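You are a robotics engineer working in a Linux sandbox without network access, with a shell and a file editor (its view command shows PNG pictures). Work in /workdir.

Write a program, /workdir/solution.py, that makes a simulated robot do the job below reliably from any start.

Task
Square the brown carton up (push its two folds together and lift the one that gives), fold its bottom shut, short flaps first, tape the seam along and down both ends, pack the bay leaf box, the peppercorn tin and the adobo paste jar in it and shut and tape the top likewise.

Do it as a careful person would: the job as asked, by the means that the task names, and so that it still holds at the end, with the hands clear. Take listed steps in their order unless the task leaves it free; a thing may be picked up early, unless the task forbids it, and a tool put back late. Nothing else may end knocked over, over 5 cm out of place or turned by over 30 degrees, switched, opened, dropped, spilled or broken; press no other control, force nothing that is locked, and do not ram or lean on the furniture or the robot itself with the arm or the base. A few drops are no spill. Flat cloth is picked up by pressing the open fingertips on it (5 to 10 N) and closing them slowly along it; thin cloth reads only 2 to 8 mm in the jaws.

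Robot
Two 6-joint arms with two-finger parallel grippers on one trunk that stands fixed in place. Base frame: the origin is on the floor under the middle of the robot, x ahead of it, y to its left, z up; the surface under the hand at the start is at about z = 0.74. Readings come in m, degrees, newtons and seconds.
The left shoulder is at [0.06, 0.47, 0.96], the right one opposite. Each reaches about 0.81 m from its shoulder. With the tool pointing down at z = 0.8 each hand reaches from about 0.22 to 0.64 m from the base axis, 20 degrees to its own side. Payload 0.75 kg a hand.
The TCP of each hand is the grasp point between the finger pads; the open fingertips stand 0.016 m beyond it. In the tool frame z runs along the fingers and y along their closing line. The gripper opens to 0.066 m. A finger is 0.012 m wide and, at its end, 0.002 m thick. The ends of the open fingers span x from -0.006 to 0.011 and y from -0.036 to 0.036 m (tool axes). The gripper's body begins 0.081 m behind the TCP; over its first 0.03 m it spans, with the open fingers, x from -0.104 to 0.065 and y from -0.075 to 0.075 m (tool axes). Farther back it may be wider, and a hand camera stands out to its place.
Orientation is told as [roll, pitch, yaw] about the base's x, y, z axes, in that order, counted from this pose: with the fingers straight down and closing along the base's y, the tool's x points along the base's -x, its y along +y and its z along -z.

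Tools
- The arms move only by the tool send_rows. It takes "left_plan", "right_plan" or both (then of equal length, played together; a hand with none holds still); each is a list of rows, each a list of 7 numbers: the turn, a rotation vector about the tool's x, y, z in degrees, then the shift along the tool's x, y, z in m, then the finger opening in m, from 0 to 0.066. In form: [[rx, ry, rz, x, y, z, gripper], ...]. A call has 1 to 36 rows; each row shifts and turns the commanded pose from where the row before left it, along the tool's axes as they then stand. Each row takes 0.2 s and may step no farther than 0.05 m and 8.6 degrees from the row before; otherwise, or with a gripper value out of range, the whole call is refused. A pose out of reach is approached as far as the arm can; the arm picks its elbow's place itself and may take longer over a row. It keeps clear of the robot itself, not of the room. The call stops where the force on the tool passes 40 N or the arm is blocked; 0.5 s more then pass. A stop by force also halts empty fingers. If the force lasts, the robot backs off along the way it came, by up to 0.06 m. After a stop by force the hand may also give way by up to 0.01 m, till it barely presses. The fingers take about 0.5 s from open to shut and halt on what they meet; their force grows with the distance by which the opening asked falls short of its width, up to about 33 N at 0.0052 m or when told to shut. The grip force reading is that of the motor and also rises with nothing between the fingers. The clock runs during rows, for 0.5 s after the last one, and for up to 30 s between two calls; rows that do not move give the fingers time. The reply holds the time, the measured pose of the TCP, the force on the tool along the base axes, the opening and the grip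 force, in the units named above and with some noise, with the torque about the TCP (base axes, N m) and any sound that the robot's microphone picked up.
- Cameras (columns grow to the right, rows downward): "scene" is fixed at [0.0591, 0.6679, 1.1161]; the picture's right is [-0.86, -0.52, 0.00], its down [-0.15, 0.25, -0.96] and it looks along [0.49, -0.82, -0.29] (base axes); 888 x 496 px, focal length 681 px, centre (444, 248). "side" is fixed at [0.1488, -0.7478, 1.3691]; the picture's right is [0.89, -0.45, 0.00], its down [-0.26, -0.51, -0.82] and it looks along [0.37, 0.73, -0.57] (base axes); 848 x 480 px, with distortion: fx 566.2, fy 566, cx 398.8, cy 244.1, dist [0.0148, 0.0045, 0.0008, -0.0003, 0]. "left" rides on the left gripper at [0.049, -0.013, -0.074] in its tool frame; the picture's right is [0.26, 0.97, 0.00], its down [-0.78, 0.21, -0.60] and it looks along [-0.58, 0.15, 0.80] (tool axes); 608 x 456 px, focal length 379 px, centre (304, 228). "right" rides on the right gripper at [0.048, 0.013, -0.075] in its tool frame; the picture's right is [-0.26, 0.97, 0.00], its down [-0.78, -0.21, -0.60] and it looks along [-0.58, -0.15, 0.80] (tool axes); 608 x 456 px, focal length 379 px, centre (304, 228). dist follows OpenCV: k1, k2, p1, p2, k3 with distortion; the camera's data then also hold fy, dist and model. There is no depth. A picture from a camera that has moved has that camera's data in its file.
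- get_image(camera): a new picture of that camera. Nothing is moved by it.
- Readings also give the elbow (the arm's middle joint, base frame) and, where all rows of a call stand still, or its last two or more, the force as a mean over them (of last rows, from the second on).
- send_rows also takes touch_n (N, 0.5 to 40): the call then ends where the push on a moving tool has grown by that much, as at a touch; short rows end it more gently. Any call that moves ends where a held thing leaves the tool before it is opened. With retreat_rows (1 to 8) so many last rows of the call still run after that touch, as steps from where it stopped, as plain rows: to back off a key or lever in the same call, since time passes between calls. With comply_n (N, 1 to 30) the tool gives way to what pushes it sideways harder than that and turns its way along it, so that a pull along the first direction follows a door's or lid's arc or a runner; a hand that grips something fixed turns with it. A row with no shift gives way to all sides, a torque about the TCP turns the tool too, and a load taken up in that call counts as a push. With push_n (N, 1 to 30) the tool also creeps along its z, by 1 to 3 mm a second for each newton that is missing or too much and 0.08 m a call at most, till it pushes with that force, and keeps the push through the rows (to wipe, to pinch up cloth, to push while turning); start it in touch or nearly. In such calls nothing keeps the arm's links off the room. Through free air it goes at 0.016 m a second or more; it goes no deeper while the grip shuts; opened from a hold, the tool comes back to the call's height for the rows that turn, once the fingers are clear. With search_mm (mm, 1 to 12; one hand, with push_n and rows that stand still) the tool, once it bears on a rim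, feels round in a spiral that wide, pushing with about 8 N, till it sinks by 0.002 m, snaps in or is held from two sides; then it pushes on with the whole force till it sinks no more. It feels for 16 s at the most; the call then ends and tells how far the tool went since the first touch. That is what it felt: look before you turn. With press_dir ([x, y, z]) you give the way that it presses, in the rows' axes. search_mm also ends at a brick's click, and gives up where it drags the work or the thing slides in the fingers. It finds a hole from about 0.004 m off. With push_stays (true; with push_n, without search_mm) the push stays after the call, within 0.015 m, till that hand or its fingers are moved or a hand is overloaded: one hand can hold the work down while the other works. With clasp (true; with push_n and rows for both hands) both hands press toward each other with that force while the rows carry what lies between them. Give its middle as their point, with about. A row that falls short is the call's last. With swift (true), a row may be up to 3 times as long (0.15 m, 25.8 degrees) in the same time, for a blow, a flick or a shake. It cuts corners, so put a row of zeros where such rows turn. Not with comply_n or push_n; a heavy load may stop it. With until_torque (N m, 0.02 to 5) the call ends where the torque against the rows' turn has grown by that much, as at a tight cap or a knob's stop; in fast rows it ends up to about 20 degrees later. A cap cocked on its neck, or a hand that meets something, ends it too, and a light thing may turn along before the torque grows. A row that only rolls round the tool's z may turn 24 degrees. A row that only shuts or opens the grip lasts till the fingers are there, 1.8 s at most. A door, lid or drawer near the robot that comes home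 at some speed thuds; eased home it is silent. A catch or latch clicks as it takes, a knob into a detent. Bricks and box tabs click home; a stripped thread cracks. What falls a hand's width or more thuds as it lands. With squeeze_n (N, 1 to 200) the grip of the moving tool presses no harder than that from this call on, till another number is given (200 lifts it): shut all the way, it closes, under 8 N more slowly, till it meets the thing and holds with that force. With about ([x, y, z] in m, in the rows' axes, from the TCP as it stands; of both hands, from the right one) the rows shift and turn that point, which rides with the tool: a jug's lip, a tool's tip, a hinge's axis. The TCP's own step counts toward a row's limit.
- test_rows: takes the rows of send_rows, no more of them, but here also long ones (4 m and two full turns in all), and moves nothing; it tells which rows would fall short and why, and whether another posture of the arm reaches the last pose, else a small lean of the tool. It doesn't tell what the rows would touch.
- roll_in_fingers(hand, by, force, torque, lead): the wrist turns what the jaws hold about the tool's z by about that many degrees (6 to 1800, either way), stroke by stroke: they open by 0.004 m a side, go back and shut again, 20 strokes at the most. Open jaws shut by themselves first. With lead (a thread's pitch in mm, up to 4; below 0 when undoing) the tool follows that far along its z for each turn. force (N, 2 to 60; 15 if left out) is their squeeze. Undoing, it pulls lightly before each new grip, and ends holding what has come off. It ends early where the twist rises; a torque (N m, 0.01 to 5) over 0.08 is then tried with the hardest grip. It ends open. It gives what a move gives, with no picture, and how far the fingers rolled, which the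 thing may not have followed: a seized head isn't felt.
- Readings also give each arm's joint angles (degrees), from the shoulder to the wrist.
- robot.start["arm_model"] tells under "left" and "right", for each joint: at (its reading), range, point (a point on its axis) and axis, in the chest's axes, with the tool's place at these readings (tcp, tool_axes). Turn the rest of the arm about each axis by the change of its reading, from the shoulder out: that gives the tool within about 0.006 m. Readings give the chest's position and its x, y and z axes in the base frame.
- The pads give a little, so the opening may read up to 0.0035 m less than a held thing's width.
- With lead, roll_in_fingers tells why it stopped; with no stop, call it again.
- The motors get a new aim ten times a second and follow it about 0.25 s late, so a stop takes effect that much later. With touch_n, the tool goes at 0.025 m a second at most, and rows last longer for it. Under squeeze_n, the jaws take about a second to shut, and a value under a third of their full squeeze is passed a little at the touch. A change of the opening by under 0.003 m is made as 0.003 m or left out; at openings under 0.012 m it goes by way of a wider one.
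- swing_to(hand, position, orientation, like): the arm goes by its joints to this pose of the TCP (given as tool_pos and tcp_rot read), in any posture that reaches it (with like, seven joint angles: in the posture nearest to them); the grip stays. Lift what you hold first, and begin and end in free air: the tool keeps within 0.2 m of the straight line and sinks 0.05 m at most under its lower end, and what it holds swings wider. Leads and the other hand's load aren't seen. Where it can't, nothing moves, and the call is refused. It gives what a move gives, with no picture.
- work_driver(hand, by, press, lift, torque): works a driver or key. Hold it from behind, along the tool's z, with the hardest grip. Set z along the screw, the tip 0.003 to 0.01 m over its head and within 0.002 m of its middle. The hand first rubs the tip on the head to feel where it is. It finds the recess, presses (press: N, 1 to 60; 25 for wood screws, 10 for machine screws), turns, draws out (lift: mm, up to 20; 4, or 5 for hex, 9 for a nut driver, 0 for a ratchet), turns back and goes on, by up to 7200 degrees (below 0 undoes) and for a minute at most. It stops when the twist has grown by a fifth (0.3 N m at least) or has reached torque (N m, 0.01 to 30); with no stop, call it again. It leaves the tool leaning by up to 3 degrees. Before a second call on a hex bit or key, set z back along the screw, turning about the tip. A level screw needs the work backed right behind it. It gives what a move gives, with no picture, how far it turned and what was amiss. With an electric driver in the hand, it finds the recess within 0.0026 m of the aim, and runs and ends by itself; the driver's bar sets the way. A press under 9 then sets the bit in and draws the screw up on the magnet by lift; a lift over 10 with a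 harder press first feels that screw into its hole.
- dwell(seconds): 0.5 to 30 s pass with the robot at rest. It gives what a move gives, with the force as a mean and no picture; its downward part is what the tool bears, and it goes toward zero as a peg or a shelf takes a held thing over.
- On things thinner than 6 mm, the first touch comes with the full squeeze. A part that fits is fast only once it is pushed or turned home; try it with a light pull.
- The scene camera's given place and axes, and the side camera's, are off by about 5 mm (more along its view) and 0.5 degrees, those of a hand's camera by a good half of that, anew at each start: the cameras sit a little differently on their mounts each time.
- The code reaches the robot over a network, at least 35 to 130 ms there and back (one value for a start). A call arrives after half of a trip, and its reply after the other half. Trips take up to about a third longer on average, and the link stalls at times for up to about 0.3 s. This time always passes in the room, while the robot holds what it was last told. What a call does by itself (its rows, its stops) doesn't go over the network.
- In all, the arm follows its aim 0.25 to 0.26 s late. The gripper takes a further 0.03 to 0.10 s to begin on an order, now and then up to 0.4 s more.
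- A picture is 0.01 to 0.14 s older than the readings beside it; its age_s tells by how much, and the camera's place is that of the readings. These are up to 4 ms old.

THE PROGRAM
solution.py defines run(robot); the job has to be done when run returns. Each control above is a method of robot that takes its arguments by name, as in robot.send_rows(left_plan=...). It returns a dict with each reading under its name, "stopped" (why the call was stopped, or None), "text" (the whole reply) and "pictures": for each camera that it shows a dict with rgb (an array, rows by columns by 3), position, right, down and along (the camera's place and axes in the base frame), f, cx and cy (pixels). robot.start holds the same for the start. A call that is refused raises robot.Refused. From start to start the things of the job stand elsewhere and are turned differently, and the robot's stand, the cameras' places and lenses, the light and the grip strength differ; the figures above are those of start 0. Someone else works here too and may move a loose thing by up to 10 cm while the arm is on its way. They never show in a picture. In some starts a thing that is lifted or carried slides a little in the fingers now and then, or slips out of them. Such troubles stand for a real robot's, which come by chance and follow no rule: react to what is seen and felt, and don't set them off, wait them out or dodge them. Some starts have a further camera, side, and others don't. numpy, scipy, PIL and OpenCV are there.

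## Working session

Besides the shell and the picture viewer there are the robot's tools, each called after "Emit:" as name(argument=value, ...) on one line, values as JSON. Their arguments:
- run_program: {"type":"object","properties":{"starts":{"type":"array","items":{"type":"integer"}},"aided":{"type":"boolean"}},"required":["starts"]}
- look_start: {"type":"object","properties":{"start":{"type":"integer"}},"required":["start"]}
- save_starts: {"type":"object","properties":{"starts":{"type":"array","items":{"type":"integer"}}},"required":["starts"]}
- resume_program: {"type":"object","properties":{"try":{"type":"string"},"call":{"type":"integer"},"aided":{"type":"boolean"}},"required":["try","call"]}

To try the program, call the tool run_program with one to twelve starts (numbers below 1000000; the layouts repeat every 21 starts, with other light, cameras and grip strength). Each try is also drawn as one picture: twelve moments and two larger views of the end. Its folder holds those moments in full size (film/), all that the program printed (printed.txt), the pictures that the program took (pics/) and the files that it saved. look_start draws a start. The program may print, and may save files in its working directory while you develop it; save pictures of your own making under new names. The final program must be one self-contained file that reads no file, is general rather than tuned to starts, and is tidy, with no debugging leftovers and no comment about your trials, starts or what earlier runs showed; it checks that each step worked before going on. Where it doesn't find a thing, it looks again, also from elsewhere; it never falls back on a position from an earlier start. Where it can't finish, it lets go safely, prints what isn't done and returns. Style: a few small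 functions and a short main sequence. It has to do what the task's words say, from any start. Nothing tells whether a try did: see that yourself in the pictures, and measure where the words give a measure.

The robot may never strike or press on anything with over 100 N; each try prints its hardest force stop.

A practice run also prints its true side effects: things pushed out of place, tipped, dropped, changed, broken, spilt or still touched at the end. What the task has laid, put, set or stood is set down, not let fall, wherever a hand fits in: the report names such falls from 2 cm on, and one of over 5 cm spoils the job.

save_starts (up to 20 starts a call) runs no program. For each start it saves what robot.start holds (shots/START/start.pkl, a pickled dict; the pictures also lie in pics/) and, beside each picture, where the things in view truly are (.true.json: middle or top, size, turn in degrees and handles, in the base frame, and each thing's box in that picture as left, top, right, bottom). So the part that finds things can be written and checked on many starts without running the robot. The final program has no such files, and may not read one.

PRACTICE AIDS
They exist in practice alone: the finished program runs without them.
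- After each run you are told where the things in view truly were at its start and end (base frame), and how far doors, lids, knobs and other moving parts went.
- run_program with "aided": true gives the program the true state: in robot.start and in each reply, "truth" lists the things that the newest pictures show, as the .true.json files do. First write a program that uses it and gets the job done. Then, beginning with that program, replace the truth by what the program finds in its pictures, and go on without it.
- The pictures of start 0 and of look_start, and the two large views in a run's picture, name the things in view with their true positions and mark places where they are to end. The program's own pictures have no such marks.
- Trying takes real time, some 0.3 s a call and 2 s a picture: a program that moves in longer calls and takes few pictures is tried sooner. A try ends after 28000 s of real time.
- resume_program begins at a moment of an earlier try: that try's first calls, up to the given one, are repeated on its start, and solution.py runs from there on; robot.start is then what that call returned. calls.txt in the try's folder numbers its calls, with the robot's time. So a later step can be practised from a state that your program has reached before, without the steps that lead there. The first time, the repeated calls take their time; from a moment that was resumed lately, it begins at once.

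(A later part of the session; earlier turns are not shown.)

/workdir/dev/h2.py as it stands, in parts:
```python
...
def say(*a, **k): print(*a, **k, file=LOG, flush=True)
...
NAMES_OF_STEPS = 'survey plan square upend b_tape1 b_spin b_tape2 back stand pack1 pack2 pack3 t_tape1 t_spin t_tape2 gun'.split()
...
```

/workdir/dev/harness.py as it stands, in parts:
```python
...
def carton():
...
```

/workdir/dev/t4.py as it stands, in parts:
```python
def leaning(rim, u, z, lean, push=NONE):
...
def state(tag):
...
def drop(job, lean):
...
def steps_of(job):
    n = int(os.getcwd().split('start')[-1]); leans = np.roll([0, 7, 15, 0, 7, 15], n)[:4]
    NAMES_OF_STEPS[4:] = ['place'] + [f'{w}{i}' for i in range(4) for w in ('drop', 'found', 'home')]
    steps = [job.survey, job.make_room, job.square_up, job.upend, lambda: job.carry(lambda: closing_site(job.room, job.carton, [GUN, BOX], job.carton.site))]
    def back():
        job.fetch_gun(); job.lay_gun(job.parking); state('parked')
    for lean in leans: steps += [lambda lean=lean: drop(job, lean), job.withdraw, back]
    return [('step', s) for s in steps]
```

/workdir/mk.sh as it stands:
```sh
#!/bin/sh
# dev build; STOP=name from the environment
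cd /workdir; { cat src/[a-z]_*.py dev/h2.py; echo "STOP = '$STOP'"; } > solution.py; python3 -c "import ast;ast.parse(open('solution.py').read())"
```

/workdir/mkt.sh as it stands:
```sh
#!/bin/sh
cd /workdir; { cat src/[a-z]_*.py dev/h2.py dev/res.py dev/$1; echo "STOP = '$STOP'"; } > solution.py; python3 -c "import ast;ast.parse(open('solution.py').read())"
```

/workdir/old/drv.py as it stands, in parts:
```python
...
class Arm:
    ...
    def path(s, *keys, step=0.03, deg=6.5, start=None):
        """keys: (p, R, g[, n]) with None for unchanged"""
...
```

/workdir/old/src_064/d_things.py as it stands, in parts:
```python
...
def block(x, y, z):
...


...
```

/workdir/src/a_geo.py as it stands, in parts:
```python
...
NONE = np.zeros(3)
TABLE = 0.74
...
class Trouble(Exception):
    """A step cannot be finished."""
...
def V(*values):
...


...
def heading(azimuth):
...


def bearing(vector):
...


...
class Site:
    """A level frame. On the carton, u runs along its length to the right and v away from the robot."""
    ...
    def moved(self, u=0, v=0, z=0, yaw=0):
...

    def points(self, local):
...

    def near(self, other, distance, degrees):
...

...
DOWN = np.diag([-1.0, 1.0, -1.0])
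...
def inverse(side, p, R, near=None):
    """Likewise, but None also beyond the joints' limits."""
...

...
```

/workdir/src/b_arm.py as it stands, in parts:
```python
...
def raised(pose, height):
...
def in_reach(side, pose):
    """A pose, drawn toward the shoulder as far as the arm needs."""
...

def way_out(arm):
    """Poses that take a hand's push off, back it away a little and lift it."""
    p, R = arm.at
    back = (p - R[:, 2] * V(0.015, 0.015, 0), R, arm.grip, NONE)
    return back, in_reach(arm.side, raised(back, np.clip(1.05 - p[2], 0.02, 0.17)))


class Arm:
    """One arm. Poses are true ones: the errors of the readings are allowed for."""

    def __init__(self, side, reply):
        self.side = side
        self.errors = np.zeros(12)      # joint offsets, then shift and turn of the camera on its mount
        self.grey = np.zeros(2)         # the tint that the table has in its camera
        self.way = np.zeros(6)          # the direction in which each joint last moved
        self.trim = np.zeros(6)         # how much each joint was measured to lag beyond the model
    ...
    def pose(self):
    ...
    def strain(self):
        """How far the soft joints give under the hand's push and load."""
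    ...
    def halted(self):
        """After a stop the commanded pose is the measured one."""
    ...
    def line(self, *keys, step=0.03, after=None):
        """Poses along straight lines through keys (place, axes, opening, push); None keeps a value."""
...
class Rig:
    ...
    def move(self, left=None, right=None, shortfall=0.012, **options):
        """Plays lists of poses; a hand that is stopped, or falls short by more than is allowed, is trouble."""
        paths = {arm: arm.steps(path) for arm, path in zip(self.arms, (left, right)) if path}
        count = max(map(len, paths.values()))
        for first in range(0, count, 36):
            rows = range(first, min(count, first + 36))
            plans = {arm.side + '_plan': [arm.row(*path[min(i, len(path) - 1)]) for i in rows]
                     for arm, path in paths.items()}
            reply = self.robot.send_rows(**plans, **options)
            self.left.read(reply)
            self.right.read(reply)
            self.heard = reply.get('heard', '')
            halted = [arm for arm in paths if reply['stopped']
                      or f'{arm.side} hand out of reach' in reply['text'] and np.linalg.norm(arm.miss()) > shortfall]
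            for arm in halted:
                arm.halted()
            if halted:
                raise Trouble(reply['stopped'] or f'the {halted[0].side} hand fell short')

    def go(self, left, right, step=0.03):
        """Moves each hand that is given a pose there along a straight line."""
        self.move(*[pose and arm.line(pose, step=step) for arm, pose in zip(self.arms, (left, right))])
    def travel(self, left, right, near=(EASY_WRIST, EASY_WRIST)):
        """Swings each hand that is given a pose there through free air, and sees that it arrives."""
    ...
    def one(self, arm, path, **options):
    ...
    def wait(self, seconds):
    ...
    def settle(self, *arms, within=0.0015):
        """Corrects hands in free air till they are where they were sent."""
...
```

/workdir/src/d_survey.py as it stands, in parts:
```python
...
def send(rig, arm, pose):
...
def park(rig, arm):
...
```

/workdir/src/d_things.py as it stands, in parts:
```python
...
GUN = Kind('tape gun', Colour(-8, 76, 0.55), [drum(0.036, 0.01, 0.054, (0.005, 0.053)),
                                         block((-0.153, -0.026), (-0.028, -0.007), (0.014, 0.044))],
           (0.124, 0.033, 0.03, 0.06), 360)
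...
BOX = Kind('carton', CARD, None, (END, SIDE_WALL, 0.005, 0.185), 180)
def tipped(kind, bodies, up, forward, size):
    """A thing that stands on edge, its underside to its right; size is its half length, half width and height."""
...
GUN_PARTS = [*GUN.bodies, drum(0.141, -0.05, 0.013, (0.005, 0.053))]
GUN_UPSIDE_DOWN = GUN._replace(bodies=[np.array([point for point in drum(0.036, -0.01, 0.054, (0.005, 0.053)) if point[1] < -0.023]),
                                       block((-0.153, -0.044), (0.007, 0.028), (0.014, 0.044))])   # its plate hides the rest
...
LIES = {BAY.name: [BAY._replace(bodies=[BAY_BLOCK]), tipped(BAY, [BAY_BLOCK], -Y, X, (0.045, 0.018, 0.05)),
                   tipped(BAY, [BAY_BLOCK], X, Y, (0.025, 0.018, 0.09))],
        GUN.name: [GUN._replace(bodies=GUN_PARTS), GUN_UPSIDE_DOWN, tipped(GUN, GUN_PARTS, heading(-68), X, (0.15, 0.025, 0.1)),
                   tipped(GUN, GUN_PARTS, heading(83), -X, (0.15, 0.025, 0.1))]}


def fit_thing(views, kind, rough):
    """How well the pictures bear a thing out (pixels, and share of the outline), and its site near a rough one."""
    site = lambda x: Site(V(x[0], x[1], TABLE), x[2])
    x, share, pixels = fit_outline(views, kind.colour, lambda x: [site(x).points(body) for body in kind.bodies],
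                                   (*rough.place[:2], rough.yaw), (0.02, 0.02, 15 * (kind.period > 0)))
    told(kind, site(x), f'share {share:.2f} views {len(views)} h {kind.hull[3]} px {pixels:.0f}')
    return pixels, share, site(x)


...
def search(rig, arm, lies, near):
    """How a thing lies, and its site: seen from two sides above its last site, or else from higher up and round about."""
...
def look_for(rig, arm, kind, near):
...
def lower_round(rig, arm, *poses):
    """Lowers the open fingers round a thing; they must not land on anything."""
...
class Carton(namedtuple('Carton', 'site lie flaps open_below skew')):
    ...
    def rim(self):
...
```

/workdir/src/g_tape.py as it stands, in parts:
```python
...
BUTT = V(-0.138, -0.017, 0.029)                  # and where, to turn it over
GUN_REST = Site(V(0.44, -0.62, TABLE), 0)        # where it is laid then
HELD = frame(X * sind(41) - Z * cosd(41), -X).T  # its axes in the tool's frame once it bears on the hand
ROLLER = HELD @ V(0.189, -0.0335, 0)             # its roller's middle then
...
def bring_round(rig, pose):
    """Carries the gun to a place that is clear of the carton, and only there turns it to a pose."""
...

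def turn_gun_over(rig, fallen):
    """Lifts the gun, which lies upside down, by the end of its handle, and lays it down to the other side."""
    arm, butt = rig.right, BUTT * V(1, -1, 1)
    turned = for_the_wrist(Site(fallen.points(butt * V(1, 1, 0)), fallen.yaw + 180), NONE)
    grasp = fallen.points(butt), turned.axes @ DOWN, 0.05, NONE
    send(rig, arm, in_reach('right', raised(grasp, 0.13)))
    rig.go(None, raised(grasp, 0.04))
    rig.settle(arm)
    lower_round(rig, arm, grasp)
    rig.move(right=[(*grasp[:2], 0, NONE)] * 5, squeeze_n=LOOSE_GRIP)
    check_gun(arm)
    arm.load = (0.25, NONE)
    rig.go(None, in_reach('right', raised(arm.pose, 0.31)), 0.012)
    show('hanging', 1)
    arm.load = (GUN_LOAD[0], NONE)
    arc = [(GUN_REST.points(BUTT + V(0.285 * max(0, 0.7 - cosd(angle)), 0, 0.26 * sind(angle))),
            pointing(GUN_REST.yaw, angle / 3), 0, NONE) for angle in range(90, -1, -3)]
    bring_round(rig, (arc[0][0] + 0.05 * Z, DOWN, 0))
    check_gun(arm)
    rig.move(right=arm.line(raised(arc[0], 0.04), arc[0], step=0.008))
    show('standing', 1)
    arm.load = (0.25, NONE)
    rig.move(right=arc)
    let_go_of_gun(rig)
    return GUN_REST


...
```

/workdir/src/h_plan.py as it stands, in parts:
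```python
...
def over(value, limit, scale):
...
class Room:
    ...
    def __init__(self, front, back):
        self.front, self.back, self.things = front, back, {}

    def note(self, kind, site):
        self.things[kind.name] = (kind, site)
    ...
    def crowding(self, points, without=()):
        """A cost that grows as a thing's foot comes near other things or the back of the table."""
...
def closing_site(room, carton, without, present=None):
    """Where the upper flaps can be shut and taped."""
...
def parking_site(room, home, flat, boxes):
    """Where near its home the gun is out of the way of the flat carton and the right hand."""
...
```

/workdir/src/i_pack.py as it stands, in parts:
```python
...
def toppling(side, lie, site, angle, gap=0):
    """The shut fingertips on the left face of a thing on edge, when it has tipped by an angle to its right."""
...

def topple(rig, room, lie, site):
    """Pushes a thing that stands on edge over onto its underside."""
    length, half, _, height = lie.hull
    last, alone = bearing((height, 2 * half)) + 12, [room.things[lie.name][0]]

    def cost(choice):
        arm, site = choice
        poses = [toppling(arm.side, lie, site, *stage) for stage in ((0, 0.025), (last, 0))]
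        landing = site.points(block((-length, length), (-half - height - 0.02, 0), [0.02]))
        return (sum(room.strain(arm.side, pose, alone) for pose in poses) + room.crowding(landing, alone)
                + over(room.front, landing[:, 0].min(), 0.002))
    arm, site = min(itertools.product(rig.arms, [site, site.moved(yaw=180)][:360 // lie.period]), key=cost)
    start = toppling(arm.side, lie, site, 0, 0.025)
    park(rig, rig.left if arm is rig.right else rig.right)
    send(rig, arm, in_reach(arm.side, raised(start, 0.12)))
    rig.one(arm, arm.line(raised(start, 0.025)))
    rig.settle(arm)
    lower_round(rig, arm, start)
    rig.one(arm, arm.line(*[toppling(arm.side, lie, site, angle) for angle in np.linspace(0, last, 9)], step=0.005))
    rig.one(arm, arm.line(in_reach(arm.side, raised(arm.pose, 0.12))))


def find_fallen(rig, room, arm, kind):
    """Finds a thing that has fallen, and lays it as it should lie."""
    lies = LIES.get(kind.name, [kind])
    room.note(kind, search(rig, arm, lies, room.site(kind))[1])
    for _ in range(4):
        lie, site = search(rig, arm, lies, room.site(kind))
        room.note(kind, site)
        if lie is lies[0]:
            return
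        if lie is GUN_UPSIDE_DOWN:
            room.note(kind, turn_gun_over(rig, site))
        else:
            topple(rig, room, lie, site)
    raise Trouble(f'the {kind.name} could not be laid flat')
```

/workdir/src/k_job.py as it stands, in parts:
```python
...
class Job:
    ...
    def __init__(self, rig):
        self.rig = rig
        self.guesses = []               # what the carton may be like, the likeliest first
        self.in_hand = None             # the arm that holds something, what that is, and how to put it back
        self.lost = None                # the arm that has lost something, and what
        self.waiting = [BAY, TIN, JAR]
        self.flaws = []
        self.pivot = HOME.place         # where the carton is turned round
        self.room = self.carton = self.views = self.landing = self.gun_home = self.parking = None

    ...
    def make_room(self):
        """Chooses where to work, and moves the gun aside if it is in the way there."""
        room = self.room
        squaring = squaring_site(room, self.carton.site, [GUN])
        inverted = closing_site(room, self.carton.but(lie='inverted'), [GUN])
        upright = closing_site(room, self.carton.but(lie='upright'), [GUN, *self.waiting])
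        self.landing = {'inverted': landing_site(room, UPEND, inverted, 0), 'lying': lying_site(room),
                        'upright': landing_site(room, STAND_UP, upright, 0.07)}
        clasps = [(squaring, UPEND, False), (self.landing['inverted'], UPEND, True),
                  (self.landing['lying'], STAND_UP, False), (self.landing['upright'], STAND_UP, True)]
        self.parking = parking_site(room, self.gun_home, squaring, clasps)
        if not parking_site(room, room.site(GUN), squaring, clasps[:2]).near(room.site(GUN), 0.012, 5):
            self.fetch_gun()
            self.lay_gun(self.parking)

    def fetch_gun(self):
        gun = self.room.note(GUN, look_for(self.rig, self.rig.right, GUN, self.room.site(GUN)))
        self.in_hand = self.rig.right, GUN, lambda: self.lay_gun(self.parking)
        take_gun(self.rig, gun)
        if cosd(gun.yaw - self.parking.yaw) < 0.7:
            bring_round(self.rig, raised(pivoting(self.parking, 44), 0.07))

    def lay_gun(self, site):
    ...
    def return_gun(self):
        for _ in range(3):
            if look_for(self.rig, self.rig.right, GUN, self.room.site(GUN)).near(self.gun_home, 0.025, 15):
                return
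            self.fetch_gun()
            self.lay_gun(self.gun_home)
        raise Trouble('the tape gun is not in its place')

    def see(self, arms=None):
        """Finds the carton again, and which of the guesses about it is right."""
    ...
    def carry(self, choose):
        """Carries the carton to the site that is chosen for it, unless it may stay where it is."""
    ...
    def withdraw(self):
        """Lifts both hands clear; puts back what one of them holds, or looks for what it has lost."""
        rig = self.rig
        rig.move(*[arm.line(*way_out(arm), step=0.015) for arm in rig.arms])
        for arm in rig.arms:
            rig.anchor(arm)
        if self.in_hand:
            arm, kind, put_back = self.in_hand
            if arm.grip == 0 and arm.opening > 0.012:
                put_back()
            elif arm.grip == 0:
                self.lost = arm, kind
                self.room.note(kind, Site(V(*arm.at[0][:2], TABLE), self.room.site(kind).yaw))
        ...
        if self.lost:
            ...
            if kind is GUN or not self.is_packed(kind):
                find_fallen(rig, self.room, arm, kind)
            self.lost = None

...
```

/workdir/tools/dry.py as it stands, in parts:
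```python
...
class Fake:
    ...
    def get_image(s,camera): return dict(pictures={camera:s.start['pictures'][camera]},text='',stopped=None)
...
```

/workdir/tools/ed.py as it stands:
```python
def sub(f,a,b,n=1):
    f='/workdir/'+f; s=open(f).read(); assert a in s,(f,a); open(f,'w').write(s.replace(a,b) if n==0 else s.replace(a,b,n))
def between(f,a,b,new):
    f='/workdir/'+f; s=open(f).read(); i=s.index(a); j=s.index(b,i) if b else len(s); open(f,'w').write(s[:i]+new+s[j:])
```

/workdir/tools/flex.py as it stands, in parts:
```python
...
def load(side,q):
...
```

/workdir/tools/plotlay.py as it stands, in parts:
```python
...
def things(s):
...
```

```bash
cd /workdir && python3 - <<'EOF'
import sys; sys.path.insert(0,'tools')
from ed import *
between('src/d_things.py', '        GUN.name: [GUN._replace', '\n\ndef fit_thing', '''        GUN.name: [GUN._replace(bodies=GUN_PARTS), GUN_UPSIDE_DOWN,
                   *[tipped(GUN, GUN_PARTS, heading(up), forward, (0.15, 0.025, 0.1)) for up, forward in ((-68, X), (-140, X), (83, -X))]]}
''')
between('src/b_arm.py', 'def way_out', 'class Arm', '''def way_out(arm):
    """Poses that take a hand's push off, back it away a little and lift it, if it is low or holds the gun."""
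    p, R = arm.at
    lift = np.clip(1.05 - p[2], 0.06 * (arm.load[0] > 0), 0.17)
    back = (p - R[:, 2] * V(0.015, 0.015, 0), R, arm.grip, NONE)
    poses = [back, in_reach(arm.side, raised(back, lift))] if lift else []
    return (p, *back[1:]), *[pose for pose in poses if inverse(arm.side, *pose[:2]) is not None]


''')
between('src/i_pack.py', 'def topple', None, '''def topple(rig, room, lie, site):
    """Pushes a thing that stands on edge over: onto its underside, unless there is no room on that side."""
    length, half, _, height = lie.hull
    last, alone = bearing((height, 2 * half)) + 12, [room.things[lie.name][0]]

    def cost(choice):
        arm, way = choice
        poses = [toppling(arm.side, lie, way, *stage) for stage in ((0, 0.025), (last, 0))]
        landing = way.points(block((-length, length), (-half - height - 0.02, 0), [0.02]))
        return (sum(room.strain(arm.side, pose, alone) for pose in poses) + room.crowding(landing, alone)
                + over(room.front + 0.03, landing[:, 0].mean(), 0.005) + 10 * (way is not site and lie.period > 180))
    arm, site = min(itertools.product(rig.arms, [site, site.moved(yaw=180)]), key=cost)
    start = toppling(arm.side, lie, site, 0, 0.025)
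    park(rig, rig.left if arm is rig.right else rig.right)
    send(rig, arm, in_reach(arm.side, raised(start, 0.12)))
    rig.one(arm, arm.line(raised(start, 0.025)))
    rig.settle(arm)
    lower_round(rig, arm, start)
    rig.one(arm, arm.line(*[toppling(arm.side, lie, site, angle) for angle in np.linspace(0, last, 9)], step=0.005))
    rig.one(arm, arm.line(in_reach(arm.side, raised(arm.pose, 0.12))))


def find_lying(rig, room, arm, kind):
    """The site of a thing that may have fallen; it is first laid as it should lie."""
    lies = LIES.get(kind.name, [kind])
    for _ in range(7):
        before = room.site(kind)
        lie, site = search(rig, arm, lies, before)
        if not room.note(kind, site).near(before, 0.05, 1000):      # it is seen better from right above
            continue
        if lie is lies[0]:
            return site
        if lie is GUN_UPSIDE_DOWN:
            room.note(kind, turn_gun_over(rig, site, room.parking))
        else:
            topple(rig, room, lie, site)
    raise Trouble(f'the {kind.name} could not be laid flat')
''')
sub('src/g_tape.py', '''GUN_REST = Site(V(0.44, -0.62, TABLE), 0)        # where it is laid then
''', '')
sub('src/g_tape.py', 'def turn_gun_over(rig, fallen):', 'def turn_gun_over(rig, fallen, rest):')
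sub('src/g_tape.py', 'GUN_REST', 'rest', 0)
sub('src/g_tape.py', "bring_round(rig, (arc[0][0] + 0.05 * Z, DOWN, 0))", "bring_round(rig, (arc[0][0] + 0.05 * Z, arc[-1][1], 0))")
sub('src/h_plan.py', "        self.front, self.back, self.things = front, back, {}\n", "        self.front, self.back, self.things = front, back, {}\n        self.parking = None             # where the gun lies between its uses\n")
sub('src/k_job.py', "self.gun_home = self.parking = None", "self.gun_home = None")
sub('src/k_job.py', "self.parking = parking_site(room, self.gun_home, squaring, clasps)", """handy = Site(np.minimum(self.gun_home.place, V(0.44, 0, TABLE)), self.gun_home.yaw)
        room.parking = parking_site(room, handy, squaring, clasps)""")
sub('src/k_job.py', "self.lay_gun(self.parking)\n\n    def fetch", "self.lay_gun(room.parking)\n\n    def fetch")
sub('src/k_job.py', "self.parking", "self.room.parking", 0)
sub('src/k_job.py', "gun = self.room.note(GUN, look_for(self.rig, self.rig.right, GUN, self.room.site(GUN)))", "gun = find_lying(self.rig, self.room, self.rig.right, GUN)")
sub('src/k_job.py', "if look_for(self.rig, self.rig.right, GUN, self.room.site(GUN)).near(self.gun_home, 0.025, 15):", "if find_lying(self.rig, self.room, self.rig.right, GUN).near(self.gun_home, 0.025, 15):")
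sub('src/k_job.py', "find_fallen(", "find_lying(")
sub('src/b_arm.py', '''                raise Trouble(reply['stopped'] or f'the {halted[0].side} hand fell short')
''', '''                raise Trouble(reply['stopped'] or f'the {halted[0].side} hand fell short')
            if 'thud' in self.heard and self.right.load[0] > 0.4:
                raise Trouble('the tape gun was heard to fall')
''')
sub('dev/t4.py', "job.parking", "job.room.parking")
sub('dev/t4.py', "np.roll([0, 7, 15, 0, 7, 15], n)[:4]", "np.roll([0, 3, 8, 0, -3, 0], n)[:4]")
EOF
grep -n "def parking_site" -A12 src/h_plan.py; cat dry; grep -n "look_for\|search\|find_" dev/dry*.py tools/dry*.py 2>/dev/null | head
```

```text
163:def parking_site(room, home, flat, boxes):
164-    """Where near its home the gun is out of the way of the flat carton and the right hand."""
165-    poses = [at_right_fold(flat, 0, gap=0.015)] + [tumbling(box, how, done, 0.03)[1] for box, how, done in boxes]
166-
167-    def costs(gun):
168-        alone = Room(room.front, room.back)
169-        alone.note(GUN, gun)
170-        return [*[alone.strain('right', pose, margin=0.022) for pose in poses], over(home.place[1] - gun.place[1], 0.19, 0.005),
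171-                over(-alone.gap(flat.points(FLAT_RIM)), -0.03, 0.008), alone.strain('right', raised(pivoting(gun, 44), 0.07), [GUN])]
172-    return best_site(costs, home, [(0, 0, 0), (0, -0.18, 0)], V(0.02, 0.1, 5))
#!/bin/sh
cd /workdir; python3 tools/dry2.py "range(0,21,2)" $1 > /tmp/d0.txt 2>&1 & python3 tools/dry2.py "range(1,21,2)" $1 > /tmp/d1.txt 2>&1; wait; cat /tmp/d0.txt /tmp/d1.txt | cut -c1-600
```

```bash
cd /workdir && python3 - <<'EOF'
import sys; sys.path.insert(0,'tools')
from ed import *
between('dev/t4.py', 'def drop', None, '''def drop(job, lean):
    rig = job.rig; arm = rig.right; rim = job.carton.rim
    job.fetch_gun(); arm.lever = ROLLER
    say('   DROP lean', lean, 'rim', rim.place, '%.0f' % rim.yaw, 'front %.2f back %.2f' % (job.room.front, job.room.back))
    try:
        if lean is None: rig.one(arm, [(*arm.pose[:2], 0.027, NONE)] * 6)
        else:
            rig.travel(None, leaning(rim, 0.2, 0.04, lean))
            path = arm.line(leaning(rim, 0.15, -0.028, lean), step=0.02)
            rig.one(arm, [(p, R, 0.026 * (i > 2), f) for i, (p, R, _, f) in enumerate(path)] + [(*path[-1][:2], 0.026, NONE)] * 2)
    except Trouble as e: say('TROUBLE', e)
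    arm.load = (0, NONE); rig.wait(2); rig.one(arm, [(*arm.pose[:2], 0, NONE)] * 4)
    rig.robot.get_image(camera='scene'); state('fell')
def steps_of(job):
    n = int(os.getcwd().split('start')[-1]); leans = [[0, None, 3, 0, 8, -3], [0, 8, None, 0, 3, 0]][n % 2]
    NAMES_OF_STEPS[4:] = ['place'] + [f'{w}{i}' for i in range(6) for w in ('drop', 'found', 'home', 'place')]
    place = lambda: job.see() and job.carry(lambda: closing_site(job.room, job.carton, [GUN, BOX], job.carton.site))
    steps = [job.survey, job.make_room, job.square_up, job.upend, place]
    def back():
        job.fetch_gun(); job.lay_gun(job.room.parking); state('parked')
    for lean in leans: steps += [lambda lean=lean: drop(job, lean), job.withdraw, back, place]
    return [('s', s) for s in steps]
''')
EOF
./mk.sh; ./dry | cut -c1-200 | head -8; ./mkt.sh t4.py
```

```text
# 0 t 1091 calls 507 b_spin:steer:200 l j5 11; pack1:pick:89 l peppercorn tin 6
# 2 t 1087 calls 507 
# 4 t 1136 calls 507 pack1:pick:89 l peppercorn tin 5; t_tape1:fold_long_flaps:119 l platform 8; t_tape1:fold_long_flaps:127 l platform 8
# 6 t 1068 calls 499 
# 8 t 1078 calls 500 pack1:pick:89 r adobo paste jar -3; pack1:pick:90 r adobo paste jar 3; pack1:pick:95 r adobo paste jar 3; pack2:put_in:130 r span 0.583
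# 10 t 1118 calls 508 
# 12 t 1126 calls 513 pack3:put_in:122 r span 0.589; pack3:put_in:124 r span 0.586; pack3:put_in:130 r span 0.593; pack3:_ip:40 r span 0.590
# 14 t 1110 calls 512 square:square:114 l peppercorn tin 5; square:square:122 l peppercorn tin 6; pack1:pick:89 r peppercorn tin 5
```

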